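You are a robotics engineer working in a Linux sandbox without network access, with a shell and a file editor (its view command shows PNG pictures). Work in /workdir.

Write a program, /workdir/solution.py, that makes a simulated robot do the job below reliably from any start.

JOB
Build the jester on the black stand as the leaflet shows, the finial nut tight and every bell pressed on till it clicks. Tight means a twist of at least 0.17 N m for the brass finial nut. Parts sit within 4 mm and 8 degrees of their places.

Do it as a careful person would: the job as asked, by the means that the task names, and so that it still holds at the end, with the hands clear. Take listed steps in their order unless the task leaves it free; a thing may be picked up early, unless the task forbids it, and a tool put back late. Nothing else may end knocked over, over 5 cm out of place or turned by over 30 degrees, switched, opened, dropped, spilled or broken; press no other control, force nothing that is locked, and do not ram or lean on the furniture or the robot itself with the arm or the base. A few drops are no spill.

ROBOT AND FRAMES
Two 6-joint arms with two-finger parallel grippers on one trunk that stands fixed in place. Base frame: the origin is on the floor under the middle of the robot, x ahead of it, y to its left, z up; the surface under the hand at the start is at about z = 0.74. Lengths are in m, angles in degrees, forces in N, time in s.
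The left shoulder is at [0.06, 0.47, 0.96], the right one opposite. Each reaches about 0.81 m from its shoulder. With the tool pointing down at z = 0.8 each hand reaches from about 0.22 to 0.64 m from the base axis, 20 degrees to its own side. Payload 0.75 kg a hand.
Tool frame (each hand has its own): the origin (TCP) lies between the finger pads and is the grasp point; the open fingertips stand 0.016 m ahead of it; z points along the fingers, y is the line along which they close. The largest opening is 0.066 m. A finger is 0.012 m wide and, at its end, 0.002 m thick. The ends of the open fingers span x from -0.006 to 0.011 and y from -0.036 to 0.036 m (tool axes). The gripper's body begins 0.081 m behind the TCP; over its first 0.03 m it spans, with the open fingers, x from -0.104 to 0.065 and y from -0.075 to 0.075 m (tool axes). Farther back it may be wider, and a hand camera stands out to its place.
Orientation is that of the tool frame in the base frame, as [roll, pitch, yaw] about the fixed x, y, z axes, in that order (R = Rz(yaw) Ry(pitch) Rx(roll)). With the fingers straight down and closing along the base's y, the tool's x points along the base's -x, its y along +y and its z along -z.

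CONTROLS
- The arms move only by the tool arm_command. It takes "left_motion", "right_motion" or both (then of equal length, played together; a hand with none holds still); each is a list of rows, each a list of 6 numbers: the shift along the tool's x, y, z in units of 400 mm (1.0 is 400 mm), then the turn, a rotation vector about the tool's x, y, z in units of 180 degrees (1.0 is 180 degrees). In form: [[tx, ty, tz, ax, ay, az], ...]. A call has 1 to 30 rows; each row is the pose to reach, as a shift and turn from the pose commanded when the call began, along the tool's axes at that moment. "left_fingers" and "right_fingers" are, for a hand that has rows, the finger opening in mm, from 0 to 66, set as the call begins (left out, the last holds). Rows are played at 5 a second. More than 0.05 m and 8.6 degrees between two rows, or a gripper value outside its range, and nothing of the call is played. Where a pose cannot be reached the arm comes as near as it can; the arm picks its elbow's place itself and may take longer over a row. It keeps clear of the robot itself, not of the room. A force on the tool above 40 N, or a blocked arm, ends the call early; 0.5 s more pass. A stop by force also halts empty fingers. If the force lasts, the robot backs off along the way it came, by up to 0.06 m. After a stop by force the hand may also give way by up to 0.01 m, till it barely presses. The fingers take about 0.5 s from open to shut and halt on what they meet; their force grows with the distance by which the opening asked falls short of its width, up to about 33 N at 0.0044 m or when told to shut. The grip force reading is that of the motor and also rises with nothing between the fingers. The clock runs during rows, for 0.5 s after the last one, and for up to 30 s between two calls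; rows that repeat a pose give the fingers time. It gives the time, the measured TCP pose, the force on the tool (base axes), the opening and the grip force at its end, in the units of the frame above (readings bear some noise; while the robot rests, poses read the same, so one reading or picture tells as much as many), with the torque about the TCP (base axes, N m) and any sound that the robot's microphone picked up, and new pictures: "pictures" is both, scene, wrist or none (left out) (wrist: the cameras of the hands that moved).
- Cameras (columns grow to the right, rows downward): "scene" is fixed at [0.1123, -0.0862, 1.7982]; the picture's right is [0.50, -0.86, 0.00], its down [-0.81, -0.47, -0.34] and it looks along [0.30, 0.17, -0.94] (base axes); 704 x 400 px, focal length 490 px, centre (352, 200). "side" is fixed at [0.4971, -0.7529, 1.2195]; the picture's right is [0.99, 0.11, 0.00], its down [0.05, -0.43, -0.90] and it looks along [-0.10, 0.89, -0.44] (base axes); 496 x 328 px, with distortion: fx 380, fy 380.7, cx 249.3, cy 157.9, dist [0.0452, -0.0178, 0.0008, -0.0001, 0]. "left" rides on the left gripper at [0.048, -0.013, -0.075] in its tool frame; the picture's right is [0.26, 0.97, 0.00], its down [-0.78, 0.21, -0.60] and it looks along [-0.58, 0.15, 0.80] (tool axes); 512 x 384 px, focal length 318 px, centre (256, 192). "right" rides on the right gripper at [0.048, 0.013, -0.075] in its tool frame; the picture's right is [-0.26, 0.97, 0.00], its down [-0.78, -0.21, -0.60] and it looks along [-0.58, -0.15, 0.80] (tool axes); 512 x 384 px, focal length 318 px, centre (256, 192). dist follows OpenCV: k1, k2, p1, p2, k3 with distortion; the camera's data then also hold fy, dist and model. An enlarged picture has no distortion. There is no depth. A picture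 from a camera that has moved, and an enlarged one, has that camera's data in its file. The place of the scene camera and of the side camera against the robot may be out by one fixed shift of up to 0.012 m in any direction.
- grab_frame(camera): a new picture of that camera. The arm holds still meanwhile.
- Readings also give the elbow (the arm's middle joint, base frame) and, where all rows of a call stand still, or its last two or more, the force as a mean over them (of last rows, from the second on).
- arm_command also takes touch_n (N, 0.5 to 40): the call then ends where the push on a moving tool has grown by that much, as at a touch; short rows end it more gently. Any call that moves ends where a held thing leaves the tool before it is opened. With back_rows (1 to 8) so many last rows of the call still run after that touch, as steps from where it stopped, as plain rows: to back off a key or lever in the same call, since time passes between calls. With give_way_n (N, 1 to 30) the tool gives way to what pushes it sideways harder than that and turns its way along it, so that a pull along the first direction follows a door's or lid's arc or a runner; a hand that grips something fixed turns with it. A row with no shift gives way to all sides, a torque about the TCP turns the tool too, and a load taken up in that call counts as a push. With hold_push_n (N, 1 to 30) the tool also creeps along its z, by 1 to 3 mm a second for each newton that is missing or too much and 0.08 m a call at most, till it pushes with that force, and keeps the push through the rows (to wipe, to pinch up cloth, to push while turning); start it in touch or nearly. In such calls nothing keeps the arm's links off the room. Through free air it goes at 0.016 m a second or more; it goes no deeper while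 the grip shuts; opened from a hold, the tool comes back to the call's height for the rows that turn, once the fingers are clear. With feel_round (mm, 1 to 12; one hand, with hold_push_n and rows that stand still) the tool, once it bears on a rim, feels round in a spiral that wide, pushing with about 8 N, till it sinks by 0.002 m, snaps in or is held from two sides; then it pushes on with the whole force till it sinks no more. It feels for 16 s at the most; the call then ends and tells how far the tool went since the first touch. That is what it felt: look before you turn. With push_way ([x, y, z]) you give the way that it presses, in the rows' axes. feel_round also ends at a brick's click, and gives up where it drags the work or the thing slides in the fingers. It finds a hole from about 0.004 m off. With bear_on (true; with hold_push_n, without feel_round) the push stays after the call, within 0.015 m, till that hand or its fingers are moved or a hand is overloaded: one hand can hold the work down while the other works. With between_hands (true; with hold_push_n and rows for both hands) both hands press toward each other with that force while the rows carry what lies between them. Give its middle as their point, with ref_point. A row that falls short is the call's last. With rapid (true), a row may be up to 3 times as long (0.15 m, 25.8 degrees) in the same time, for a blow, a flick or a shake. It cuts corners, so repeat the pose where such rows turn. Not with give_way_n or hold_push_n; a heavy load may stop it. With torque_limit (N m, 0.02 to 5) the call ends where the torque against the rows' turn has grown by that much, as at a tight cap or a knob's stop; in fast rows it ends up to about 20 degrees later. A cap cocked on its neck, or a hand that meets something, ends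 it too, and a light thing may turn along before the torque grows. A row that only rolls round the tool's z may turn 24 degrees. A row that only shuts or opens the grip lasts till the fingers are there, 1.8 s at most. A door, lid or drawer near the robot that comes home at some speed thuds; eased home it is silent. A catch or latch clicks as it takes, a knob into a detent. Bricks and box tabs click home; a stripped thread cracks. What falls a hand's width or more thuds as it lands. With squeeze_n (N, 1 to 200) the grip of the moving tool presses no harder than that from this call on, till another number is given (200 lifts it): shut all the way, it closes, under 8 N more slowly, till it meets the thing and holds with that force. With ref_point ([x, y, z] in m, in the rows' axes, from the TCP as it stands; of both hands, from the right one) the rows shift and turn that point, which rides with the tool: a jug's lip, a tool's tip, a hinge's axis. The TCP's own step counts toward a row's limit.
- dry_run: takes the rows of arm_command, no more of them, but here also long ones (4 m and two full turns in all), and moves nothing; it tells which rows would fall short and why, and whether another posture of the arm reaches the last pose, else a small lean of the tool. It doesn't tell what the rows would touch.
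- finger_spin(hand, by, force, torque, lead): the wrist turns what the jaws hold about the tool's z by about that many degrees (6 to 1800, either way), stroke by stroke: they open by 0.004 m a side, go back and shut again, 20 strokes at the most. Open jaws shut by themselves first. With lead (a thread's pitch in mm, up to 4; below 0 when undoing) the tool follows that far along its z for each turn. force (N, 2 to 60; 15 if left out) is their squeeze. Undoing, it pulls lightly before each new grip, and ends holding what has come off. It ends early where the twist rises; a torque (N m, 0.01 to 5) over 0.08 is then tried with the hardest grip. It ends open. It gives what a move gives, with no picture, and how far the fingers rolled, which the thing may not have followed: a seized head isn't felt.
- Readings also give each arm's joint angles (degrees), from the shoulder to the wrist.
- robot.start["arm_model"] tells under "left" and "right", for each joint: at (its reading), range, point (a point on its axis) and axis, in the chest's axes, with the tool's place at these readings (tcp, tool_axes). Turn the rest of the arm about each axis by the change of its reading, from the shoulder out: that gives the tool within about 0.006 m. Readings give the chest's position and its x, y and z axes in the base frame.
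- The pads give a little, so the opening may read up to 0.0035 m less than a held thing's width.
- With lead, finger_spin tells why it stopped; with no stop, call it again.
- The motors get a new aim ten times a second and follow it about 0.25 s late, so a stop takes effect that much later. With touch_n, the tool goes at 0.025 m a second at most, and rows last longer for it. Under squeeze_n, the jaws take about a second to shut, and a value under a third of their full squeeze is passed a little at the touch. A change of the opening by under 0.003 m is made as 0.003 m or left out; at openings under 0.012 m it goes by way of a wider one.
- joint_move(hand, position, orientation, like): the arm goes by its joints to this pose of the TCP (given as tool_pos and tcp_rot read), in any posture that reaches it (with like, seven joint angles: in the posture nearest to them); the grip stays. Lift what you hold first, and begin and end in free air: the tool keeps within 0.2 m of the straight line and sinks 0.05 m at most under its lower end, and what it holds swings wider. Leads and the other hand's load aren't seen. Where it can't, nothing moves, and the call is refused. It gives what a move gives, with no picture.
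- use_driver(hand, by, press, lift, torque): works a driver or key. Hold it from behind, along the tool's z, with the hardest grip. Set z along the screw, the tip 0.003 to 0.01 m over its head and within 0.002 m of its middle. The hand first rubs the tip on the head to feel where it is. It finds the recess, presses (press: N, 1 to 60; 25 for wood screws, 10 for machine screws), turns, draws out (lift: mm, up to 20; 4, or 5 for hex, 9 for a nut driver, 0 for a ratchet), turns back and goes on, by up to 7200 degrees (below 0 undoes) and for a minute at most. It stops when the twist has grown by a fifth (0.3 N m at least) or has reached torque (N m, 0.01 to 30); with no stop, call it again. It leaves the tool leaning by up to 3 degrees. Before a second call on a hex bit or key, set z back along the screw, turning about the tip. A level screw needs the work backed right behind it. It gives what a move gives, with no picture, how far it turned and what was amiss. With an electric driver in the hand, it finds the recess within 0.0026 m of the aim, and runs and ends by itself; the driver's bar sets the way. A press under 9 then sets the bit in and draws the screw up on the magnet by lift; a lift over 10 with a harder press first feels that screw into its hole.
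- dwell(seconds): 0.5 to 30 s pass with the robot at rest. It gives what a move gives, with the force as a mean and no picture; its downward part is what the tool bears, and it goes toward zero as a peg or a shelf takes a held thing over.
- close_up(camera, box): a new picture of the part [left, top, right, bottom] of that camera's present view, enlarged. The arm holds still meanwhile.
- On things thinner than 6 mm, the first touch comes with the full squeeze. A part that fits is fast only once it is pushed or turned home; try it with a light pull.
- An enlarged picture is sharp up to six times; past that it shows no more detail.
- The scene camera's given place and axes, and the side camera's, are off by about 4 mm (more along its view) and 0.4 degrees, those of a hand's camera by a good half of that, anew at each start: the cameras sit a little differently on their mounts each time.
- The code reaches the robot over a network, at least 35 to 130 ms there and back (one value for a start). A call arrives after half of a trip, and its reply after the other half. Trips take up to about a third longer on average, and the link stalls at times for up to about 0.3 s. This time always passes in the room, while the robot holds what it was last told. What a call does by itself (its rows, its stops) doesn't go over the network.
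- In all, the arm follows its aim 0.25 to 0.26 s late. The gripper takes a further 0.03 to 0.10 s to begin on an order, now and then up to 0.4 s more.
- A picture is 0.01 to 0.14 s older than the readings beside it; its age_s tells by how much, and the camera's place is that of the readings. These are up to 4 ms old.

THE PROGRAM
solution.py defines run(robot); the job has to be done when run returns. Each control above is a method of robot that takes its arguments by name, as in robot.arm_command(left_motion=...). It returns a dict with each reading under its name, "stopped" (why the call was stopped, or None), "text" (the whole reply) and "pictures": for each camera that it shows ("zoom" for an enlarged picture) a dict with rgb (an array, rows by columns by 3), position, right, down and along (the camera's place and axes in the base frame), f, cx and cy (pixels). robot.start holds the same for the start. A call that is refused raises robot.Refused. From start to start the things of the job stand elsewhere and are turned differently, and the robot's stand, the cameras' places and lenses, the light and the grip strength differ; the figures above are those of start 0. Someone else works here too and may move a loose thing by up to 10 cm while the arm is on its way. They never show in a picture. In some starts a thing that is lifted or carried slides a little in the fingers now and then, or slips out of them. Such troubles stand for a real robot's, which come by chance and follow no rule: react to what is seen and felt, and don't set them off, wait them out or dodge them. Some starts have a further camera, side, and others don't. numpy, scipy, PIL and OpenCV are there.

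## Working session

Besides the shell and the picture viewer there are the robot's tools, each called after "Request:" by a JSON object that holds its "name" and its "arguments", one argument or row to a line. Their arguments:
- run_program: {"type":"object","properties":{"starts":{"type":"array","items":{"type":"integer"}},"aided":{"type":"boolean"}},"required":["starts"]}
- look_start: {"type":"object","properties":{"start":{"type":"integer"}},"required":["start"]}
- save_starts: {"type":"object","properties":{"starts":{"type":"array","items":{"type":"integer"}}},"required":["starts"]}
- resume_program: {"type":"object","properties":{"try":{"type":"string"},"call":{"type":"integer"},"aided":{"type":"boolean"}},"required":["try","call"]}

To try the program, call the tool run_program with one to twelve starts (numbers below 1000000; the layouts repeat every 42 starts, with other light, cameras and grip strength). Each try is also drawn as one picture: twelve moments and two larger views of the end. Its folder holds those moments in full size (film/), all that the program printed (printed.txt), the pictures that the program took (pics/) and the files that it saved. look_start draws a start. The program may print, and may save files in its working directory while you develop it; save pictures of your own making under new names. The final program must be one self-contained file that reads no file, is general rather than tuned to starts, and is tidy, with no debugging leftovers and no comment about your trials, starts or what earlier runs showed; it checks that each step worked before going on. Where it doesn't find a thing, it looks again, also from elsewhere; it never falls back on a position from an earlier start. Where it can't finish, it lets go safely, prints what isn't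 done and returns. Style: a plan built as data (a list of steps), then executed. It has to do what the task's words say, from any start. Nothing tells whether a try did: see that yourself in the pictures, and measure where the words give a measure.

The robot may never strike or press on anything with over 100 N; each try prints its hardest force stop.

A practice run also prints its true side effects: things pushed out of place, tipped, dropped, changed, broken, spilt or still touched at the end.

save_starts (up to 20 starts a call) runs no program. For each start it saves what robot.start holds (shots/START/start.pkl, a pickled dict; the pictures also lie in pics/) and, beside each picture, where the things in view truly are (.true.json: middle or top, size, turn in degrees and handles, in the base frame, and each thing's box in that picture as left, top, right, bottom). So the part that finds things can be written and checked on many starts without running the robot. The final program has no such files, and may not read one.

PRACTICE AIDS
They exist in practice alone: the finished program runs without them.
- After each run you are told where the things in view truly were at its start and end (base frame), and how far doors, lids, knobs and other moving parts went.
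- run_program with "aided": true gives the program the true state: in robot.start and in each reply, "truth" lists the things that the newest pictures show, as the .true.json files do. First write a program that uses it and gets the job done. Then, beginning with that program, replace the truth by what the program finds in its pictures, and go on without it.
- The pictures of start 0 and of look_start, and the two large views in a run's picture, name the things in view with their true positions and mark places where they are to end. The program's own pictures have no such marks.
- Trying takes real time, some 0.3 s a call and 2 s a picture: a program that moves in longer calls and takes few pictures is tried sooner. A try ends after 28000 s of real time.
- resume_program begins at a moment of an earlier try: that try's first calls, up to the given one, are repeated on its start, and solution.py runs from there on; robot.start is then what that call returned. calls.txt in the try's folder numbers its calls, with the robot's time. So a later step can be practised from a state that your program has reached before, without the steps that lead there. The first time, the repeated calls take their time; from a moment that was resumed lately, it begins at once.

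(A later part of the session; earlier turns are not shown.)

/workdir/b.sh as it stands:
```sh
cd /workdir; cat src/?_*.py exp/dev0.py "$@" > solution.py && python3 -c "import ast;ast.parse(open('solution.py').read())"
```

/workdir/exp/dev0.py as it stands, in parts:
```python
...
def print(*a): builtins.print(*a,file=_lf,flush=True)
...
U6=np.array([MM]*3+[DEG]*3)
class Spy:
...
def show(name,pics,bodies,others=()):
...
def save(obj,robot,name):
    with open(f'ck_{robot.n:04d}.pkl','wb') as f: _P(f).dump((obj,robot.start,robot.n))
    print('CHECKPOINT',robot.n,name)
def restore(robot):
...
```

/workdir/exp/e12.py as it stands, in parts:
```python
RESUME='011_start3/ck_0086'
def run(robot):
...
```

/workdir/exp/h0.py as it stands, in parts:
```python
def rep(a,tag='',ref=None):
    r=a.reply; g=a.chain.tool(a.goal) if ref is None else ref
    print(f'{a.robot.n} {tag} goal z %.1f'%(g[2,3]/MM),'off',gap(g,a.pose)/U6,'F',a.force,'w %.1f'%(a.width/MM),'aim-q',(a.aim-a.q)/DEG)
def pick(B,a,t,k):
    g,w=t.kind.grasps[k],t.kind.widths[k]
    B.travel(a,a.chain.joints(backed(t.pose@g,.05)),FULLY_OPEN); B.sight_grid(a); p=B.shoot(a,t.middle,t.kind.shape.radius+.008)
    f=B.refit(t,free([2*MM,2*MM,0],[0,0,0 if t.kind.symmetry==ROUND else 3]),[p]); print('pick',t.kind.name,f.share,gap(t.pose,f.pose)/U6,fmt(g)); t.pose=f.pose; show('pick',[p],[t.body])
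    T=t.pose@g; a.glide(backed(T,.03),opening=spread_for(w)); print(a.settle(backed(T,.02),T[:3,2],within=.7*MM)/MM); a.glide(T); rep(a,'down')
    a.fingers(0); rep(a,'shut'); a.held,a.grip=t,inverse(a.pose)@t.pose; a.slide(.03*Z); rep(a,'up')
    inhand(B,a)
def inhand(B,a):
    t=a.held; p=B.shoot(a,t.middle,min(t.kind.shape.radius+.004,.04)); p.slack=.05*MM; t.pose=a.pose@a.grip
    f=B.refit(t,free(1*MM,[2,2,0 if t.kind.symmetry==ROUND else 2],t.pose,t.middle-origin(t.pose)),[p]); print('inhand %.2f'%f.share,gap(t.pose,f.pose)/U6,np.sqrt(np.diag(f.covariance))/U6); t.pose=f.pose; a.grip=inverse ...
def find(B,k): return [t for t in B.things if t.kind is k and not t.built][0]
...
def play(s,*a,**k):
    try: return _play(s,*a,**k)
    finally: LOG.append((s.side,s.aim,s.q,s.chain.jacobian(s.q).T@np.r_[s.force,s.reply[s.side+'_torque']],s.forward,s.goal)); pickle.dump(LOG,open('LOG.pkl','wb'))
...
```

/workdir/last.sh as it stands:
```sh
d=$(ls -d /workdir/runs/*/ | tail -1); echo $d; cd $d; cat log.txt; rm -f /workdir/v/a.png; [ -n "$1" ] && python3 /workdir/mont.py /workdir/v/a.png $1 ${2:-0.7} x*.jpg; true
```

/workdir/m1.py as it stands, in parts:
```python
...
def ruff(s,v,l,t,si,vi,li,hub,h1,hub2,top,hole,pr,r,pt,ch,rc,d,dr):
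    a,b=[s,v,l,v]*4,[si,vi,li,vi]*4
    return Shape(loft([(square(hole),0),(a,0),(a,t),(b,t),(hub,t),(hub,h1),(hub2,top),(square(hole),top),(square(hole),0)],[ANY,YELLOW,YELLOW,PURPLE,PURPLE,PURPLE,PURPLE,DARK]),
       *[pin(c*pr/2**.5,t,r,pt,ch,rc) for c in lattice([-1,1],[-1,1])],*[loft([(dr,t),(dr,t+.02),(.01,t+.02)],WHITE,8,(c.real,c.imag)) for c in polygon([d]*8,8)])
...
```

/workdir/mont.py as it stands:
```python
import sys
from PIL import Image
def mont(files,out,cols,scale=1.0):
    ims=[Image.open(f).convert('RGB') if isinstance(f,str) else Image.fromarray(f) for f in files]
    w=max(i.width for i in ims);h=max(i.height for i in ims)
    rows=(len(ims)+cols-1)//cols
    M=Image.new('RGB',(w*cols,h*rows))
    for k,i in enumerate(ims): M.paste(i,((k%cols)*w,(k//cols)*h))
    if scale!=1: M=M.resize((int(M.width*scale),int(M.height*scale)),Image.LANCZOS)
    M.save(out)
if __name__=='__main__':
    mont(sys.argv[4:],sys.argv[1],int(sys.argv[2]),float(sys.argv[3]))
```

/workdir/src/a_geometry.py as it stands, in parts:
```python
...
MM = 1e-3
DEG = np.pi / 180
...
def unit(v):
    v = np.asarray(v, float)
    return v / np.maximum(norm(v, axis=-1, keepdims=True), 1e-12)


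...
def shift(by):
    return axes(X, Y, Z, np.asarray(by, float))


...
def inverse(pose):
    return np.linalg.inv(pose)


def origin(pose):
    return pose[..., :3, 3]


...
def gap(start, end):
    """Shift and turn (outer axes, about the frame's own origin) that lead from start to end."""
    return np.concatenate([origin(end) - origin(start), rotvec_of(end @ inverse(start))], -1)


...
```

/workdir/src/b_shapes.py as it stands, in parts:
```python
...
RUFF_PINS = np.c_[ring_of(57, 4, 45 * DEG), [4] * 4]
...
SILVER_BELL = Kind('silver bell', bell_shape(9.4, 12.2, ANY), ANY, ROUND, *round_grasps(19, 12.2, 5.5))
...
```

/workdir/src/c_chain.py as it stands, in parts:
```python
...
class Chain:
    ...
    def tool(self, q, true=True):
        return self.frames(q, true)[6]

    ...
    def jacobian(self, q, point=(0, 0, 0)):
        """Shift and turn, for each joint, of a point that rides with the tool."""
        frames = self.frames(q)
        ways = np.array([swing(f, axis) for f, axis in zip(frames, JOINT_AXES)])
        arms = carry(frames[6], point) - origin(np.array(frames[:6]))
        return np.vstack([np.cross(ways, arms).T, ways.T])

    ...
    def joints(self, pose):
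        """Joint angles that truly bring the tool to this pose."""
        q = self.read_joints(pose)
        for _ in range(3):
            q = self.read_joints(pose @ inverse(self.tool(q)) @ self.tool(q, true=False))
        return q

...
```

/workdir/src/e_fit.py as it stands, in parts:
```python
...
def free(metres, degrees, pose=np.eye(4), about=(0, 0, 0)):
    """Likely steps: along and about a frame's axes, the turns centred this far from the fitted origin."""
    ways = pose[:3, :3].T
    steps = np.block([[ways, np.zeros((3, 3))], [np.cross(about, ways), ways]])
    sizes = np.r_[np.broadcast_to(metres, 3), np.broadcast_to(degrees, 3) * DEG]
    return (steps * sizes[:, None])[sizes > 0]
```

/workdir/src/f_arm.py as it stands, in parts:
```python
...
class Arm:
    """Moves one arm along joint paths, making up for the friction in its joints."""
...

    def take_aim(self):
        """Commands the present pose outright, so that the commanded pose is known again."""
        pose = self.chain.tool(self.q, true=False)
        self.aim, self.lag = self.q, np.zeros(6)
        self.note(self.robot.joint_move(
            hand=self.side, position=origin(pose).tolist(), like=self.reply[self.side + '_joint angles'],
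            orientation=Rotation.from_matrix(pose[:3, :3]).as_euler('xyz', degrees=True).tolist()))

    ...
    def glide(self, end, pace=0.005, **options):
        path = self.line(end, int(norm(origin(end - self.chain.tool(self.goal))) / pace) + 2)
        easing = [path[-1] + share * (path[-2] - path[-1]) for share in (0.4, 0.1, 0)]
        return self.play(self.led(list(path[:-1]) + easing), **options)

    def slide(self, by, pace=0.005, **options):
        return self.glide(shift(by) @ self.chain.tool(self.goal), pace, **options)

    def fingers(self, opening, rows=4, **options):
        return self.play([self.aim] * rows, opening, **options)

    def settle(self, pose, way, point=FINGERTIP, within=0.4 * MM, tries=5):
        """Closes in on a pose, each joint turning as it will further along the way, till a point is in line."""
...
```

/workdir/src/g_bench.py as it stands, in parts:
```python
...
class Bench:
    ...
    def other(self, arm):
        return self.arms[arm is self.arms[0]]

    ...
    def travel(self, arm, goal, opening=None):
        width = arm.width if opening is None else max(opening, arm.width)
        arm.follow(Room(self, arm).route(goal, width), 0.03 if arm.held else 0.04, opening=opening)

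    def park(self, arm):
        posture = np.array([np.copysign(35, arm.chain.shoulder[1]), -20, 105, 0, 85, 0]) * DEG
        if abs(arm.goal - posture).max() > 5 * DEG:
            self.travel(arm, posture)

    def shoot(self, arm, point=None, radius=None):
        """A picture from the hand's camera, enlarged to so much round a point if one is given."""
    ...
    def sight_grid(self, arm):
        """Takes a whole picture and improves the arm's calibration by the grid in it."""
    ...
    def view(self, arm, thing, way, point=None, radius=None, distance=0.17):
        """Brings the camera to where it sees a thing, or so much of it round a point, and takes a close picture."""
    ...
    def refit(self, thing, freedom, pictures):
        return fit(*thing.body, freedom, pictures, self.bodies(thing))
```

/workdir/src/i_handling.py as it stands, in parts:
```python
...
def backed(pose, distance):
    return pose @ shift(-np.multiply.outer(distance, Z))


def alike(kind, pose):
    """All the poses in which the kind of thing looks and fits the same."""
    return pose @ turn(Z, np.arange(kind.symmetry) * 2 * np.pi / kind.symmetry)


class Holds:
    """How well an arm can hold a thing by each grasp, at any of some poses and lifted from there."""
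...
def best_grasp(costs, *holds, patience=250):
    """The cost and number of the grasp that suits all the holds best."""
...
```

```bash
cd /workdir && python3 - <<'E'
import re
s=open('src/f_arm.py').read()
s=s.replace('''    def take_aim(self):
        """Commands the present pose outright, so that the commanded pose is known again."""
        pose = self.chain.tool(self.q, true=False)
        self.aim, self.lag = self.q, np.zeros(6)
''','''    def take_aim(self):
        """Commands the aim outright: rows only add to the commanded pose, which a row that falls short changes."""
        pose = self.chain.tool(self.aim, true=False)
''')
open('src/f_arm.py','w').write(s)
s=open('src/g_bench.py').read()
s=s.replace('''0.03 if arm.held else 0.04, opening=opening)
''','''0.03 if arm.held else 0.04, opening=opening)
        arm.take_aim()
''')
open('src/g_bench.py','w').write(s)
E
cat > exp/e13.py <<'E'
RESUME='011_start3/ck_0086'
KP=np.array([160,250,230,75,75,10.])
_ta=Arm.take_aim
def ta(s):
    b=(s.goal-s.q)/DEG; _ta(s); print('   aim',s.side,b,(s.goal-s.q)/DEG)
Arm.take_aim=ta
def run(robot):
    robot=Spy(robot); B=restore(robot); L,R=B.arms; S,ruff=B.things[:2]; R.take_aim()
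    for i,off in enumerate((0,0,0)):
        t=find(B,SILVER_BELL); t0=time.time(); O=[]
        for a in B.arms:
            H=Holds(B,a,t,alike(t.kind,ruff.pose@shift(RUFF_PINS[i]*MM)),.02); O.append((*best_grasp(t.kind.costs,H,Holds(B,a,t,t.pose,.03)),H,a)); print(a.side,O[-1][:2],time.time()-t0)
        c,k,H,a=min(O,key=lambda o:o[0]); seat=H.pose(k); B.park(B.other(a))
        pick(B,a,t,k)
        B.travel(a,a.chain.joints(shift(.02*Z)@seat@inverse(a.grip))); n=len(a.sightings); p=B.sight_grid(a); 
        f=B.refit(ruff,free(.5*MM,.5),[p]); print('ruff',f.share,gap(ruff.pose,f.pose)/U6); inhand(B,a)
        T=shift(off*MM*X)@seat@inverse(a.grip)
        print(a.settle(shift(.007*Z)@T,-Z,origin(a.grip))/MM); rep(a,'settled')
        for d in (2,2,2):
            a.slide(-d*MM*Z,.002); rep(a,str(origin(t.pose-seat)/MM))
        for F in (3,6,9,13,17,21,25):
            q=a.chain.joints(shift((t.pose-seat)[2,3]*Z)@T)
            w=a.play([q+a.lag-a.chain.jacobian(q,origin(a.grip))[2]*F/KP]*3); rep(a,f'F{F} '+str(origin(t.pose-seat)/MM))
            if 'click' in w: print([l for l in w.split('\n') if 'click' in l]); break
        inhand(B,a); a.play([a.q-np.array([0,.9,.4,0,0,0])*DEG]*2); rep(a,'relax'); a.fingers(.032); a.held=None; t.pose=seat; t.built=True; rep(a,'open'); a.glide(backed(a.chain.tool(a.goal),.05))
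        p=B.view(a,t,unit((S.middle-t.middle)*[1,1,0])-Z*.7,distance=.17,radius=.03); f=B.refit(t,free(MM,[3,3,0]),[p]); print(f.share,gap(seat,f.pose)/U6); t.pose=f.pose; show('seated',[p],[t.body,ruff.body]); a.fingers(None,1); save(B,robot,'bell')
E
sh b.sh exp/h0.py exp/e13.py
```

```text
(no output)
```

Request:
{"name": "resume_program", "arguments": {
  "try": "011_start3",
  "call": 86,
  "aided": true
}}

```text
start 3: the program ran to its end; ended at 442 s after 128 calls; force stops 0; side effects: none; picture: runs/015_start3/film.png
truly, at the start (base frame, m): black jester stand middle [0.419, 0.081, 0.827], turned -22.0 degrees; purple ruff middle [0.537, 0.295, 0.757], turned -126.0 degrees; yellow frill middle [0.35, 0.488, 0.755], turned -148.0 degrees; masked jester head middle [0.328, 0.31, 0.777], turned -19.0 degrees; harlequin crown middle [0.322, 0.225, 0.76], turned 176.0 degrees; red horn middle [0.513, -0.301, 0.752], turned -119.0 degrees; green horn middle [0.59, -0.295, 0.752], turned -52.0 degrees; red horn middle [0.586, -0.026, 0.756], turned -145.0 degrees; green horn middle [0.589, -0.097, 0.756], turned 23.0 degrees; brass finial nut middle [0.426, 0.295, 0.762], turned 96.0 degrees; silver bell middle [0.378, -0.035, 0.76], turned -79.0 degrees; gold bell middle [0.438, -0.259, 0.759], turned 37.0 degrees; silver bell middle [0.424, -0.034, 0.76], turned -8.0 degrees; gold bell middle [0.34, -0.336, 0.748], turned 0.0 degrees; silver bell middle [0.324, -0.088, 0.76], turned 106.0 degrees; gold bell middle [0.297, 0.039, 0.759], turned -172.0 degrees
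truly, at the end (base frame, m): black jester stand middle [0.418, 0.081, 0.827], turned -22.0 degrees; purple ruff middle [0.418, 0.081, 0.798], turned -112.0 degrees; yellow frill middle [0.35, 0.488, 0.755], turned -148.0 degrees; masked jester head middle [0.328, 0.31, 0.777], turned -19.0 degrees; harlequin crown middle [0.322, 0.225, 0.76], turned 176.0 degrees; red horn middle [0.513, -0.301, 0.752], turned -119.0 degrees; green horn middle [0.59, -0.295, 0.752], turned -52.0 degrees; red horn middle [0.586, -0.026, 0.756], turned -145.0 degrees; green horn middle [0.589, -0.097, 0.756], turned 23.0 degrees; brass finial nut middle [0.426, 0.295, 0.762], turned 96.0 degrees; silver bell middle [0.44, 0.029, 0.808], turned -83.0 degrees; gold bell middle [0.438, -0.259, 0.759], turned 37.0 degrees; silver bell middle [0.471, 0.103, 0.805], turned -110.0 degrees; gold bell middle [0.34, -0.336, 0.748], turned 0.0 degrees; silver bell middle [0.396, 0.134, 0.801], turned 113.0 degrees; gold bell middle [0.297, 0.039, 0.759], turned -172.0 degrees
```

```bash
cd /workdir && sh last.sh 5 0.55
```

```text
/workdir/runs/015_start3/
   aim right [-1.42  2.23  1.19 -0.14 -0.12 -1.07] [-0.1   1.96  0.11  0.16 -0.27 -0.31]
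left (np.float64(3.8626507981483202), np.int64(242)) 4.136729001998901
right (np.float64(1.6094762827584883), np.int64(144)) 6.203435182571411
   aim left [-0.04  0.46 -0.13 -0.06 -0.03 -0.23] [-0.05  0.44 -0.16 -0.06 -0.08 -0.24]
   aim right [ 0.03 -0.13  0.01  0.18  0.24  0.16] [ 0.03 -0.13  0.01  0.18  0.24  0.16]
pick silver bell 0.8000406771225701 [-0.41 -0.49  0.    0.    0.    0.  ] [ -0.35   0.35  23.1  180.    15.   -45.  ]
[-0.33 -0.07 -0.62]
96 down goal z 772.1 off [-0.64 -0.1  -0.79 -0.21  0.24  0.02] F [-4.6 -8.1  2.7] w 31.0 aim-q [ 0.13 -0.37 -0.54  0.09 -0.57 -0.19]
97 shut goal z 772.1 off [-0.66  1.45 -0.71  0.18  0.08  0.21] F [-6.1 -7.5  3.3] w 17.3 aim-q [ 0.08 -0.39 -0.57 -0.13 -0.12  0.1 ]
98 up goal z 802.1 off [-0.55 -0.64 -2.3  -0.15 -0.01 -0.11] F [-0.3 -1.4 -5.5] w 17.3 aim-q [ 0.09 -2.6  -0.93  0.    0.43 -0.08]
inhand 0.70 [-1.04  1.4   0.67 -0.44  0.21 -0.  ] [0.25 0.26 0.27 0.68 0.66 0.  ]
   aim right [-0.03 -0.18 -0.09  0.24  0.03  0.02] [-0.03 -0.18 -0.09  0.24  0.03  0.02]
ruff 0.6075978352332346 [ 0.12  0.06 -0.09 -0.03 -0.03  0.01]
inhand 0.80 [ 0.04  0.02  0.09  0.11 -0.02  0.  ] [0.21 0.19 0.26 0.51 0.55 0.  ]
[-0.4  -0.11 -0.66]
108 settled goal z 819.7 off [-0.41 -0.04 -0.67 -0.17 -0.01  0.13] F [1.9 4.  3.1] w 17.3 aim-q [-0.22 -0.62  0.11  0.33 -0.44 -0.2 ]
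109 [-0.05 -0.04  5.28] goal z 817.7 off [ 0.03 -0.04  0.26  0.    0.23 -0.1 ] F [-0.9 -0.2  2.7] w 17.3 aim-q [-0.15 -0.71  0.42  0.05 -0.74  0.19]
110 [ 0.1  -0.22  3.69] goal z 815.7 off [ 0.15 -0.25  0.67  0.08  0.16 -0.12] F [-1.8 -1.8  2.8] w 17.3 aim-q [-0.13 -0.54  0.13  0.06 -0.52  0.18]
111 [0.74 0.09 2.9 ] goal z 813.7 off [ 0.76  0.04  1.88  0.16  0.1  -0.13] F [0.7 2.6 3.2] w 17.3 aim-q [-0.1  -0.55  0.37  0.05 -0.65  0.21]
112 F3 [ 0.16 -0.93  0.05] goal z 809.1 off [ 1.87  1.19  3.63  0.63 -0.25 -0.54] F [3.4 4.9 4.6] w 17.3 aim-q [-0.12 -0.32  0.16  0.16 -0.08 -0.25]
113 F6 [ 0.16 -1.11 -0.93] goal z 799.8 off [ 3.59  3.21 11.94  1.33 -0.68 -0.53] F [-2.3 -2.6  8.6] w 17.3 aim-q [-0.08  0.3   0.41  0.04 -0.14 -0.17]
114 F9 [ 0.14 -1.17 -3.21] goal z 792.5 off [ 5.26  5.37 17.04  2.13 -1.31 -0.58] F [ 7.4  9.3 13.5] w 17.3 aim-q [-0.09  0.91  0.05  0.06  0.64 -0.22]
115 F13 [-0.27 -1.9  -3.44] goal z 781.7 off [ 7.37  7.87 27.54  2.81 -1.72 -0.64] F [-5.6 -6.5 15.4] w 17.3 aim-q [-0.05  1.56  0.71 -0.05  0.11 -0.21]
116 F17 [-0.47 -2.2  -3.84] goal z 773.1 off [ 9.64 10.8  35.74  3.66 -2.39 -0.65] F [ 5.2  6.9 19. ] w 17.3 aim-q [-0.06  2.25  0.81 -0.05  0.41 -0.22]
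117 F21 [-0.96 -2.59 -5.54] goal z 764.4 off [11.7  13.74 42.73  4.51 -3.06 -0.68] F [ 8.1 11.4 22.4] w 17.3 aim-q [-0.08  2.94  0.68 -0.04  0.93 -0.26]
118 F25 [-0.89 -2.81 -6.26] goal z 754.5 off [14.49 17.07 51.9   5.28 -3.67 -0.78] F [ 2.7  3.8 24.5] w 17.3 aim-q [-0.08  3.51  1.25 -0.02  0.77 -0.35]
inhand 0.75 [ 0.46  1.2   1.98  4.22 -0.5  -0.08] [0.28 0.27 0.25 0.87 0.84 0.01]
120 relax goal z 812.3 off [ 0.43 -1.58 -5.59 -0.13  0.39 -0.39] F [-4.6 -7.1  5.5] w 17.3 aim-q [-0.03 -1.03 -0.07  0.05 -0.14  0.01]
121 open goal z 812.3 off [ 0.73 -2.07 -5.61 -0.21  0.45 -0.39] F [-3.3 -6.2  2.8] w 32.0 aim-q [ 0.02 -1.06  0.02  0.04 -0.29  0.07]
   aim right [-0.01  0.16 -0.    0.18 -0.05  0.12] [-0.01  0.16 -0.    0.18 -0.05  0.12]
0.787168405964335 [ 0.49 -1.09 -0.15  2.72  1.13  0.01]
CHECKPOINT 127 bell
left (np.float64(6.780009193951454), np.int64(14)) 4.096924304962158
right (inf, None) 5.57973575592041
   aim right [-0.21  0.21  0.07  0.36 -0.19 -0.34] [-0.21  0.21  0.07  0.36 -0.19 -0.34]
   aim left [ 0.02  0.01 -0.1   0.2   0.61  0.04] [ 0.03  0.03 -0.27  0.08  0.66  0.22]
pick silver bell 0.6515123145967767 [-0.56 -0.56  0.    0.    0.   -0.  ] [ -7.12   0.    21.83 180.    52.5  180.  ]
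[-0.12 -0.56  0.01]
140 down goal z 770.8 off [-1.01  1.28 -1.39 -0.41  0.71  0.22] F [-3.7 10.1  3.9] w 31.0 aim-q [ 0.13 -0.15 -1.14  0.07  0.2   0.33]
141 shut goal z 770.8 off [-0.1   0.98 -1.58 -0.36  0.6   0.3 ] F [-3.7 10.3  3.8] w 17.6 aim-q [ 0.09 -0.36 -0.8   0.09  0.06  0.2 ]
142 up goal z 800.8 off [-1.93  1.23 -4.26  0.05  0.57  0.45] F [ 4.7 -9.9 -6.2] w 17.6 aim-q [-0.08 -2.97  0.12  0.16  0.05  0.21]
inhand 0.78 [ 0.34  0.65  0.1  -0.39 -0.05 -0.  ] [0.35 0.1  0.1  0.38 0.47 0.  ]
   aim left [-0.13 -0.05  0.06  0.17  0.04  0.2 ] [-0.13 -0.13  0.16  0.12 -0.05  0.17]
ruff 0.10156390485254832 [ 0.17 -0.62  0.37 -0.48  0.32 -0.16]
inhand 0.76 [ 0.07  0.12 -0.07  0.22 -0.21 -0.  ] [0.13 0.36 0.1  0.48 0.38 0.  ]
[ 0.08 -0.05  0.01]
152 settled goal z 818.1 off [ 0.07 -0.07  0.02  0.07 -0.05 -0.08] F [-8.5  3.5  2.2] w 17.6 aim-q [ 0.23 -0.52 -0.23 -0.86 -0.35  0.47]
153 [ 0.92 -0.46  6.63] goal z 816.1 off [ 0.86 -0.36  1.61 -0.29 -0.17  0.04] F [-5.   2.1  2.6] w 17.6 aim-q [ 0.17 -0.44 -0.19 -0.6  -0.36  0.27]
154 [ 0.71 -0.39  4.22] goal z 814.1 off [ 0.65 -0.25  1.19 -0.37 -0.14  0.13] F [-5.5  2.8  2.5] w 17.6 aim-q [ 0.14 -0.42 -0.37 -0.42 -0.26  0.12]
155 [ 0.77 -0.08  1.81] goal z 812.1 off [ 0.74  0.05  0.77 -0.33 -0.03  0.17] F [-8.5  3.   2.8] w 17.6 aim-q [ 0.11 -0.49 -0.32 -0.45 -0.32  0.21]
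156 F3 [ 1.31 -0.15  1.  ] goal z 807.8 off [ 2.63 -1.49  4.31 -0.74 -0.35  0.43] F [-6.5  3.6  4.8] w 17.6 aim-q [ 0.12 -0.28 -0.12 -0.1  -0.22  0.22]
157 F6 [ 1.58 -0.37  0.2 ] goal z 801.8 off [ 4.28 -3.16  9.43 -1.32 -0.86  0.4 ] F [-0.5 -1.6  5.8] w 17.6 aim-q [ 0.14  0.09  0.06  0.25 -0.3  -0.02]
158 F9 [ 1.26 -0.2  -0.9 ] goal z 796.0 off [ 5.47 -4.45 14.2  -1.9  -1.1   0.46] F [-2.6 -0.6 10.1] w 17.6 aim-q [ 0.12  0.45  0.13  0.69 -0.47 -0.18]
159 F13 [ 1.13 -0.26 -2.31] goal z 788.1 off [ 7.45 -6.6  20.64 -2.43 -1.4   0.59] F [-0.6 -0.6 12.7] w 17.6 aim-q [ 0.16  0.91  0.42  1.01 -0.67  0.01]
160 F17 [ 1.35  0.39 -4.74] goal z 780.0 off [ 9.82 -8.09 26.31 -2.97 -1.76  0.9 ] F [ 4.2 -0.3 16.1] w 17.6 aim-q [ 0.12  1.41  0.5   1.44 -0.68  0.03]
161 F21 [ 1.55  0.42 -6.45] goal z 771.0 off [ 12.34 -10.26  33.62  -3.51  -2.11   1.02] F [-0.3  0.7 21.6] w 17.6 aim-q [ 0.14  1.96  0.83  1.71 -0.96  0.28]
162 F25 [ 1.54  0.63 -7.05] goal z 762.8 off [ 14.73 -12.25  41.27  -4.13  -2.43   1.25] F [-0.9  0.6 26.3] w 17.6 aim-q [ 0.13  2.63  0.95  2.13 -1.19  0.43]
inhand 0.73 [-0.62 -0.58  2.65 -3.46  3.13  0.01] [0.17 0.38 0.09 0.5  0.52 0.  ]
164 relax goal z 806.7 off [ 1.74  0.01 -2.25 -0.72  0.21  0.67] F [1.8 0.5 5.7] w 17.6 aim-q [-0.04 -0.95 -0.34  0.26 -0.06 -0.15]
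165 open goal z 806.7 off [ 2.13 -0.68 -0.96 -1.11  0.29  0.84] F [ 4.4 -0.8  3.7] w 31.7 aim-q [-0.07 -0.92 -0.36  0.71 -0.11 -0.28]
   aim left [-0.09 -0.05 -0.2  -0.71  0.03  0.06] [-0.09 -0.13 -0.03 -0.74 -0.15  0.19]
0.7603603359285543 [ 1.02 -0.41 -0.07 -0.83  2.97  0.  ]
CHECKPOINT 172 bell
left (np.float64(1.5019073899380635), np.int64(204)) 0.8404996395111084
right (inf, None) 4.1874165534973145
   aim left [ 0.07  0.29 -0.4  -0.48  0.53  0.35] [ 0.07  0.29 -0.4  -0.48  0.53  0.35]
pick silver bell 0.8568674347493213 [ 0.33  0.38  0.    0.    0.   -0.  ] [ -0.48  -0.13  23.1  180.    15.    15.  ]
[-1.24  0.39 -0.4 ]
184 down goal z 772.1 off [-0.28  0.15  0.54  0.18  0.13 -0.1 ] F [-7.3 13.7  2. ] w 30.7 aim-q [ 0.15 -0.55 -0.46  0.21 -0.57  0.11]
185 shut goal z 772.1 off [ 0.42  0.45  0.33  0.23  0.04 -0.17] F [-4.3  9.3  3.6] w 17.3 aim-q [ 0.1  -0.59 -0.43  0.13 -0.57  0.01]
186 up goal z 802.1 off [-3.58 -0.31 -4.35  0.23  0.62 -0.08] F [-0.6  1.7 -5.7] w 17.3 aim-q [ 0.   -3.19 -0.66 -0.32  0.08  0.22]
inhand 0.77 [ 0.4   0.23  0.44  0.08 -0.03 -0.  ] [0.19 0.21 0.3  0.48 0.5  0.  ]
   aim left [-0.16  0.21 -0.05  0.9   0.01 -0.79] [-0.16  0.21 -0.05  0.9   0.01 -0.79]
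ruff 0.1448708671663947 [-0.89  0.46  1.06  0.32  0.12 -0.47]
inhand 0.82 [-0.14  0.17  0.34 -0.08 -0.32  0.  ] [0.19 0.2  0.26 0.51 0.49 0.01]
[-0.11  0.03  0.32]
195 settled goal z 820.4 off [-0.08 -0.04  0.32  0.18  0.06  0.02] F [-0.3 -1.6  3.6] w 17.3 aim-q [ 0.26 -0.19  0.05 -0.56 -0.41  0.47]
196 [ 0.29 -0.09  5.12] goal z 818.4 off [ 0.31 -0.16  0.12  0.18  0.06  0.01] F [-0.2 -0.7  3.8] w 17.3 aim-q [ 0.27 -0.28  0.24 -0.67 -0.6   0.57]
197 [ 0.38 -0.21  3.32] goal z 816.4 off [ 0.41 -0.28  0.32  0.18  0.06  0.01] F [-0.1 -0.8  3.2] w 17.3 aim-q [ 0.27 -0.28  0.28 -0.68 -0.65  0.57]
198 [ 0.48 -0.13  1.61] goal z 814.4 off [ 0.5  -0.2   0.61  0.18  0.06  0.01] F [ 1.1 -0.8  2.8] w 17.3 aim-q [ 0.25 -0.25  0.3  -0.68 -0.7   0.56]
199 F3 [-0.11 -0.06  0.32] goal z 811.1 off [ 1.82 -1.79  2.6  -0.68 -0.38 -0.04] F [ 2.  -1.8  6.5] w 17.3 aim-q [ 0.14  0.04  0.06 -0.01  0.14 -0.09]
200 F6 [-0.1   0.34 -0.28] goal z 806.0 off [ 3.76 -3.25  7.13 -1.13 -0.85 -0.02] F [ 3.8 -2.   8.3] w 17.3 aim-q [ 0.1   0.48  0.22  0.01  0.18 -0.13]
201 F9 [-0.67  0.68 -1.3 ] goal z 801.6 off [ 5.22 -4.84 10.52 -1.49 -1.11 -0.02] F [-0.7  0.8 11.1] w 17.3 aim-q [ 0.09  0.76  0.47  0.13  0.09 -0.23]
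202 F13 [-0.68  1.11 -2.21] goal z 795.6 off [ 7.87 -7.01 15.65 -1.96 -1.75  0.02] F [ 2.  -2.8 14.8] w 17.3 aim-q [ 0.11  1.22  0.76 -0.04  0.13 -0.06]
203 F17 [-1.    1.35 -3.11] goal z 789.7 off [10.29 -9.3  20.6  -2.75 -2.28  0.21] F [ 4.3 -3.2 19.3] w 17.3 aim-q [ 0.04  1.75  0.85  0.3   0.44 -0.2 ]
204 F21 [-1.09  1.09 -4.5 ] goal z 783.9 off [ 12.94 -12.17  24.98  -3.43  -2.97   0.43] F [ 4.7 -5.5 18.5] w 17.3 aim-q [0.09 2.16 1.03 0.27 0.82 0.07]
205 F25 [-0.84  1.71 -5.7 ] goal z 777.8 off [ 15.95 -14.3   29.96  -3.92  -3.74   0.29] F [ 4.4 -4.5 22.4] w 17.3 aim-q [0.09 2.67 1.23 0.05 1.01 0.06]
inhand 0.70 [ 0.49 -0.96  1.54 -4.24 -2.53 -0.02] [0.34 0.34 0.29 1.02 1.01 0.  ]
207 relax goal z 815.3 off [-1.68  3.07 -7.18  0.4   0.73  0.14] F [-2.7  2.6  4.4] w 17.3 aim-q [ 0.01 -0.86 -0.37 -0.07 -0.09  0.02]
208 open goal z 815.3 off [-1.97  2.59 -7.08  0.29  0.88  0.1 ] F [-0.5 -0.1  0.5] w 32.3 aim-q [-0.01 -0.88 -0.3   0.25 -0.17 -0.25]
   aim left [0.01 0.07 0.11 0.01 0.32 0.13] [0.01 0.07 0.11 0.01 0.32 0.13]
0.7127254044640969 [ 0.01  0.39  0.44 -4.02 -0.89 -0.  ]
CHECKPOINT 214 bell
```

View /workdir/v/a.png

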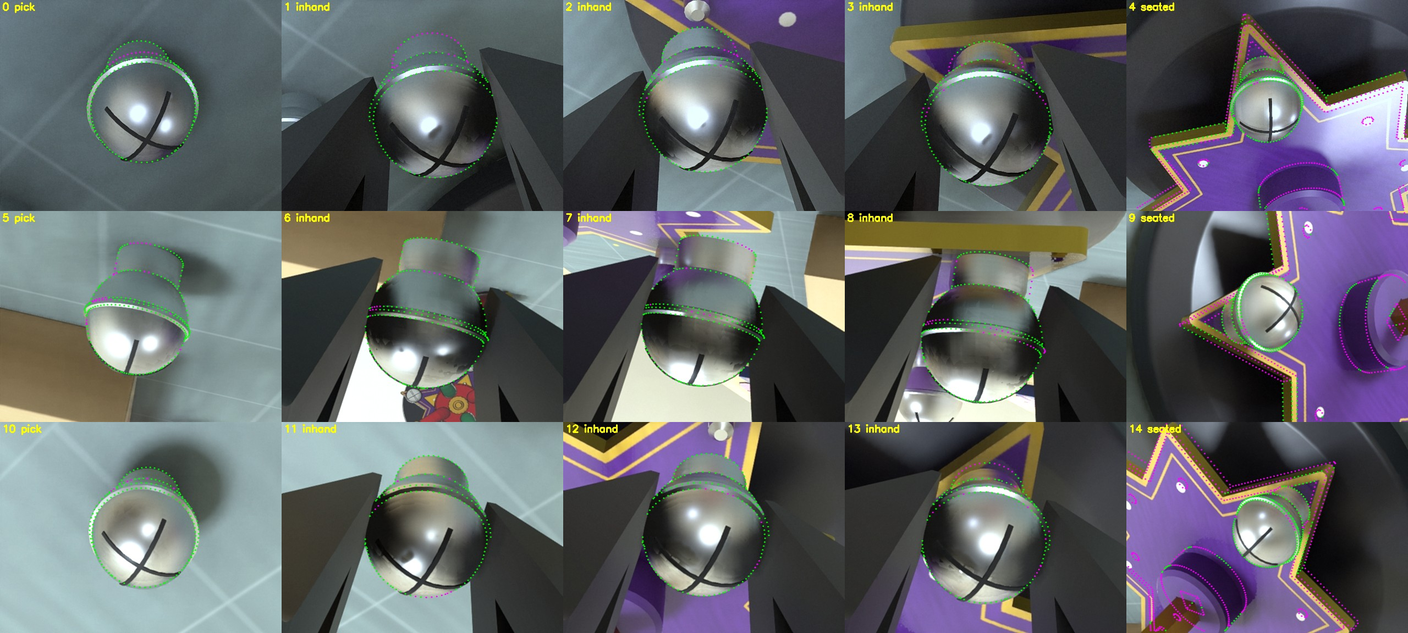

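```bash
cd /workdir && cat > exp/e14.py <<'E'
RESUME='011_start3/ck_0086'
KP=np.array([160,250,230,75,75,10.])
def odd(w): return [l for l in w.split('\n') if l and not re.match('(left|right)(_| joints allow)|chest|t:',l)]
def run(robot):
    robot=Spy(robot); B=restore(robot); L,R=B.arms; S,ruff=B.things[:2]; R.take_aim()
    t=[t for t in B.things if t.kind is SILVER_BELL][1]; a=L; i=1
    H=Holds(B,a,t,alike(t.kind,ruff.pose@shift(RUFF_PINS[i]*MM)),.02); k=14; seat=H.pose(k)
    pick(B,a,t,k)
    B.travel(a,a.chain.joints(shift(.02*Z)@seat@inverse(a.grip))); p=B.sight_grid(a); inhand(B,a)
    T=seat@inverse(a.grip)
    for top in (2,5,9,14,20,27):
        print(a.settle(shift(.007*Z)@T,-Z,origin(a.grip))/MM); a.slide(-6*MM*Z,.002); lag=a.lag.copy()
        for F in np.linspace(0,top,int(top/5)+2)[1:]:
            q=a.chain.joints(shift((t.pose-seat)[2,3]*Z)@T); a.lag=lag-a.chain.jacobian(q,origin(a.grip))[2]*F/KP
            w=a.play([q+a.lag]*3); rep(a,f'F{F:.0f} '+str(origin(t.pose-seat)/MM)); print(odd(w),[k for k in a.reply if not re.match('left|right|chest',k)])
        show(f'press {top}',[B.shoot(a,origin(t.pose),.015)],[])
        a.lag=lag; a.play([q+lag]); a.glide(shift(.012*Z)@T,.002); rep(a,'pull'); print(odd(a.reply['text'])); show(f'pull {top}',[B.shoot(a,origin(t.pose),.015)],[])
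E
sh b.sh exp/h0.py exp/e14.py
```

```text
(no output)
```

Request:
{"name": "resume_program", "arguments": {
  "try": "011_start3",
  "call": 86,
  "aided": true
}}

```text
start 3: the program ran to its end; ended at 332 s after 84 calls; force stops 0; side effects: js ruff is still touched; js silver1 is still touched; picture: runs/016_start3/film.png
truly, at the start (base frame, m): black jester stand middle [0.419, 0.081, 0.827], turned -22.0 degrees; purple ruff middle [0.537, 0.295, 0.757], turned -126.0 degrees; yellow frill middle [0.35, 0.488, 0.755], turned -148.0 degrees; masked jester head middle [0.328, 0.31, 0.777], turned -19.0 degrees; harlequin crown middle [0.322, 0.225, 0.76], turned 176.0 degrees; red horn middle [0.513, -0.301, 0.752], turned -119.0 degrees; green horn middle [0.59, -0.295, 0.752], turned -52.0 degrees; red horn middle [0.586, -0.026, 0.756], turned -145.0 degrees; green horn middle [0.589, -0.097, 0.756], turned 23.0 degrees; brass finial nut middle [0.426, 0.295, 0.762], turned 96.0 degrees; silver bell middle [0.378, -0.035, 0.76], turned -79.0 degrees; gold bell middle [0.438, -0.259, 0.759], turned 37.0 degrees; silver bell middle [0.424, -0.034, 0.76], turned -8.0 degrees; gold bell middle [0.34, -0.336, 0.748], turned 0.0 degrees; silver bell middle [0.324, -0.088, 0.76], turned 106.0 degrees; gold bell middle [0.297, 0.039, 0.759], turned -172.0 degrees
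truly, at the end (base frame, m): black jester stand middle [0.418, 0.082, 0.827], turned -22.0 degrees; purple ruff middle [0.418, 0.082, 0.801], turned -111.0 degrees; yellow frill middle [0.35, 0.488, 0.755], turned -148.0 degrees; masked jester head middle [0.328, 0.31, 0.777], turned -19.0 degrees; harlequin crown middle [0.322, 0.225, 0.76], turned 176.0 degrees; red horn middle [0.513, -0.301, 0.752], turned -119.0 degrees; green horn middle [0.59, -0.295, 0.752], turned -52.0 degrees; red horn middle [0.586, -0.026, 0.756], turned -145.0 degrees; green horn middle [0.589, -0.097, 0.756], turned 23.0 degrees; brass finial nut middle [0.426, 0.295, 0.762], turned 96.0 degrees; silver bell middle [0.378, -0.035, 0.76], turned -79.0 degrees; gold bell middle [0.438, -0.259, 0.759], turned 37.0 degrees; silver bell middle [0.47, 0.105, 0.808], turned -113.0 degrees; gold bell middle [0.34, -0.336, 0.748], turned 0.0 degrees; silver bell middle [0.324, -0.088, 0.76], turned 106.0 degrees; gold bell middle [0.297, 0.039, 0.759], turned -172.0 degrees
```

```bash
cd /workdir && sh last.sh 5 0.55 | cut -c1-150 | uniq
```

```text
/workdir/runs/016_start3/
pick silver bell 0.6621749843484572 [-0.21 -0.61  0.    0.    0.   -0.  ] [ -7.12   0.    21.83 180.    52.5  180.  ]
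[ 0.18  0.01 -0.79]
95 down goal z 770.8 off [-1.19  1.05 -2.5  -0.34  0.37  0.38] F [-5.8  9.9  4. ] w 31.0 aim-q [ 0.23 -0.49 -0.76 -0.31 -0.27  0.6 ]
96 shut goal z 770.8 off [-1.09  1.05 -2.49 -0.39  0.47  0.4 ] F [-4.9 10.6  4.4] w 17.6 aim-q [ 0.2  -0.47 -0.74 -0.17 -0.2   0.52]
97 up goal z 800.8 off [-1.45  1.11 -4.55 -0.17  0.37  0.41] F [  5.  -10.9  -5.9] w 17.6 aim-q [-0.11 -3.01 -0.   -0.34  0.21  0.64]
inhand 0.77 [-0.2   0.65 -0.07 -0.55 -0.01  0.  ] [0.35 0.1  0.09 0.37 0.47 0.  ]
inhand 0.78 [ 0.11  0.36 -0.06  0.18 -0.25 -0.  ] [0.13 0.35 0.09 0.47 0.38 0.  ]
[-0.14  0.18  0.2 ]
108 F2 [1.04 0.49 0.47] goal z 811.1 off [ 0.94  0.55 -0.3  -0.16 -0.25  0.13] F [-2.7  0.3  3.8] w 17.6 aim-q [ 0.1  -0.19 -0.42 -0.21 -0.09 -0.09]
[] ['stopped', 'text', 't', 'truth', 'pictures']
111 pull goal z 822.4 off [-1.43  1.72 -4.49  0.49  0.14 -0.25] F [11.5 -4.  -5.6] w 17.6 aim-q [-0.19 -2.83 -0.05 -0.03  0.24 -0.33]
[]
[0.06 0.14 0.1 ]
116 F2 [ 2.82 -1.3   3.43] goal z 815.1 off [ 2.55 -1.14 -1.34 -0.43 -0.66  0.37] F [ 2.9 -1.2  1.9] w 17.6 aim-q [ 0.14 -0.42 -0.19  0.1   0.21 -0.33
[] ['stopped', 'text', 't', 'truth', 'pictures']
117 F5 [ 2.55 -0.67  2.72] goal z 813.8 off [ 2.35 -0.53 -0.73 -0.32 -0.38  0.57] F [-4.7  0.4  6.3] w 17.6 aim-q [ 0.09  0.02 -0.17  0.35  0.01  0.  
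[] ['stopped', 'text', 't', 'truth', 'pictures']
120 pull goal z 822.4 off [-1.53  1.4  -4.69  0.68  0.4  -0.34] F [11.2 -5.4 -6.3] w 17.6 aim-q [-0.14 -3.    0.31 -0.26 -0.03  0.11]
[]
[ 0.18 -0.26  0.11]
127 F4 [ 2.84 -0.46  3.02] goal z 815.1 off [ 2.65 -0.32 -1.73 -0.28 -0.27  0.81] F [ 1.4 -1.4  4.4] w 17.6 aim-q [ 0.05 -0.27 -0.07  0.42  0.09 -0.02
[] ['stopped', 'text', 't', 'truth', 'pictures']
128 F9 [ 2.48 -0.04  2.2 ] goal z 813.4 off [ 2.25  0.07 -0.83 -0.25 -0.47  0.55] F [ 1.4 -1.4  7.5] w 17.6 aim-q [ 0.06  0.45  0.14  0.72 -0.26 -0.18
[] ['stopped', 'text', 't', 'truth', 'pictures']
131 pull goal z 822.4 off [-1.92  1.3  -5.17  0.79  0.1  -0.33] F [ 9.6 -4.7 -5.3] w 17.6 aim-q [-0.06 -2.83 -0.02 -0.32  0.35 -0.11]
[]
[-0.24  0.11 -0.59]
137 F5 [ 0.95 -0.01  0.28] goal z 813.1 off [ 0.84  0.06 -2.43 -0.12 -0.14  0.47] F [-8.1  2.9  5.1] w 17.6 aim-q [ 0.12 -0.07 -0.53  0.37  0.1  -0.31
[] ['stopped', 'text', 't', 'truth', 'pictures']
138 F9 [ 0.69  0.34 -1.34] goal z 810.6 off [ 0.64  0.35 -1.62  0.05  0.06  0.55] F [-2.9  0.7  9.7] w 17.6 aim-q [ 0.12  0.62 -0.26  0.7  -0.25  0.08
[] ['stopped', 'text', 't', 'truth', 'pictures']
139 F14 [ 0.92  0.47 -2.85] goal z 809.0 off [ 0.84  0.46 -1.5   0.14  0.02  0.65] F [ 1.8 -0.3 14.5] w 17.6 aim-q [ 0.13  1.25 -0.01  1.13 -0.42  0.1
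[] ['stopped', 'text', 't', 'truth', 'pictures']
142 pull goal z 822.4 off [-0.92  1.51 -5.48  0.66  0.02 -0.27] F [10.  -5.2 -6.3] w 17.6 aim-q [-0.15 -2.97  0.14 -0.21  0.35 -0.25]
[]
[-0.14  0.21  0.1 ]
146 F4 [ 0.46  0.81 -0.14] goal z 812.0 off [ 0.44  0.85 -1.83 -0.06  0.03  0.23] F [-9.1  3.5  5.8] w 17.6 aim-q [ 0.07 -0.08 -0.49 -0.03 -0.19  0.  
[] ['stopped', 'text', 't', 'truth', 'pictures']
147 F8 [ 0.64  0.48 -1.44] goal z 810.2 off [ 0.63  0.54 -1.32 -0.15  0.07  0.23] F [-8.   3.  10.4] w 17.6 aim-q [ 0.08  0.38 -0.12  0.46 -0.51  0.04
[] ['stopped', 'text', 't', 'truth', 'pictures']
148 F12 [ 0.98  0.34 -2.73] goal z 808.9 off [ 0.93  0.46 -1.33 -0.28 -0.01  0.39] F [-2.3  1.3 13.2] w 17.6 aim-q [ 0.06  0.9  -0.01  1.09 -0.57 -0.1
[] ['stopped', 'text', 't', 'truth', 'pictures']
149 F16 [ 1.05  0.39 -3.84] goal z 807.6 off [ 1.03  0.46 -1.13 -0.11  0.18  0.67] F [-2.8  1.6 18.5] w 17.6 aim-q [ 0.08  1.47  0.17  1.47 -0.69  0.2
[] ['stopped', 'text', 't', 'truth', 'pictures']
150 F20 [ 1.46  0.82 -5.76] goal z 806.5 off [ 1.43  0.86 -1.93  0.    0.2   0.79] F [ 0.3  0.  19.7] w 17.6 aim-q [ 0.06  1.88  0.44  1.83 -0.83  0.3
['heard: snap'] ['stopped', 'text', 't', 'heard', 'truth', 'pictures']
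153 pull goal z 822.4 off [-0.63  2.82 -9.11  0.65 -0.04 -0.3 ] F [14.4 -5.  -8.5] w 17.6 aim-q [-0.29 -3.33  0.07 -0.14  0.5  -0.77]
[]
[-0.34  0.41  0.21]
161 F4 [ 0.85 -1.47  3.53] goal z 814.6 off [ 0.84 -1.35 -0.75 -0.24  0.16  0.56] F [-4.8  1.3  3.7] w 17.6 aim-q [ 0.21 -0.3  -0.47  0.14 -0.24 -0.12
[] ['stopped', 'text', 't', 'truth', 'pictures']
162 F9 [ 0.87 -0.99  1.  ] goal z 813.9 off [ 0.84 -0.95 -2.54 -0.02  0.2   0.8 ] F [ 1.2 -0.3  5.5] w 17.6 aim-q [ 0.22  0.19 -0.36  0.56 -0.18 -0.03
[] ['stopped', 'text', 't', 'truth', 'pictures']
163 F14 [ 0.36  1.25 -3.57] goal z 811.4 off [ 0.44  1.15 -4.55  0.43  0.56  0.86] F [-1.7  2.7 10.7] w 17.6 aim-q [ 0.1   0.64 -0.16  0.66 -0.54  0.3
[] ['stopped', 'text', 't', 'truth', 'pictures']
164 F18 [ 0.34  1.89 -6.09] goal z 806.8 off [ 0.43  1.86 -2.52  0.23  0.57  0.83] F [-1.7  4.5 18.3] w 17.6 aim-q [-0.01  1.44 -0.05  1.25 -1.    0.2
[] ['stopped', 'text', 't', 'truth', 'pictures']
165 F22 [ 0.25  2.03 -7.2 ] goal z 804.3 off [ 0.33  1.96 -1.1   0.34  0.59  0.95] F [-6.9  5.5 24.9] w 17.6 aim-q [ 0.02  2.24  0.08  1.63 -1.21  0.4
[] ['stopped', 'text', 't', 'truth', 'pictures']
166 F27 [ 0.41  2.02 -7.2 ] goal z 803.2 off [0.43 1.98 0.01 0.3  0.48 1.11] F [-2.3  3.5 29.8] w 17.6 aim-q [ 0.02  3.03  0.11  2.19 -1.3   0.42]
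[] ['stopped', 'text', 't', 'truth', 'pictures']
169 pull goal z 822.4 off [-0.73  2.92 -8.11  0.71  0.13 -0.13] F [11.1 -5.1 -7. ] w 17.3 aim-q [-0.3  -3.18 -0.01 -0.14  0.47 -0.48]
[]
```

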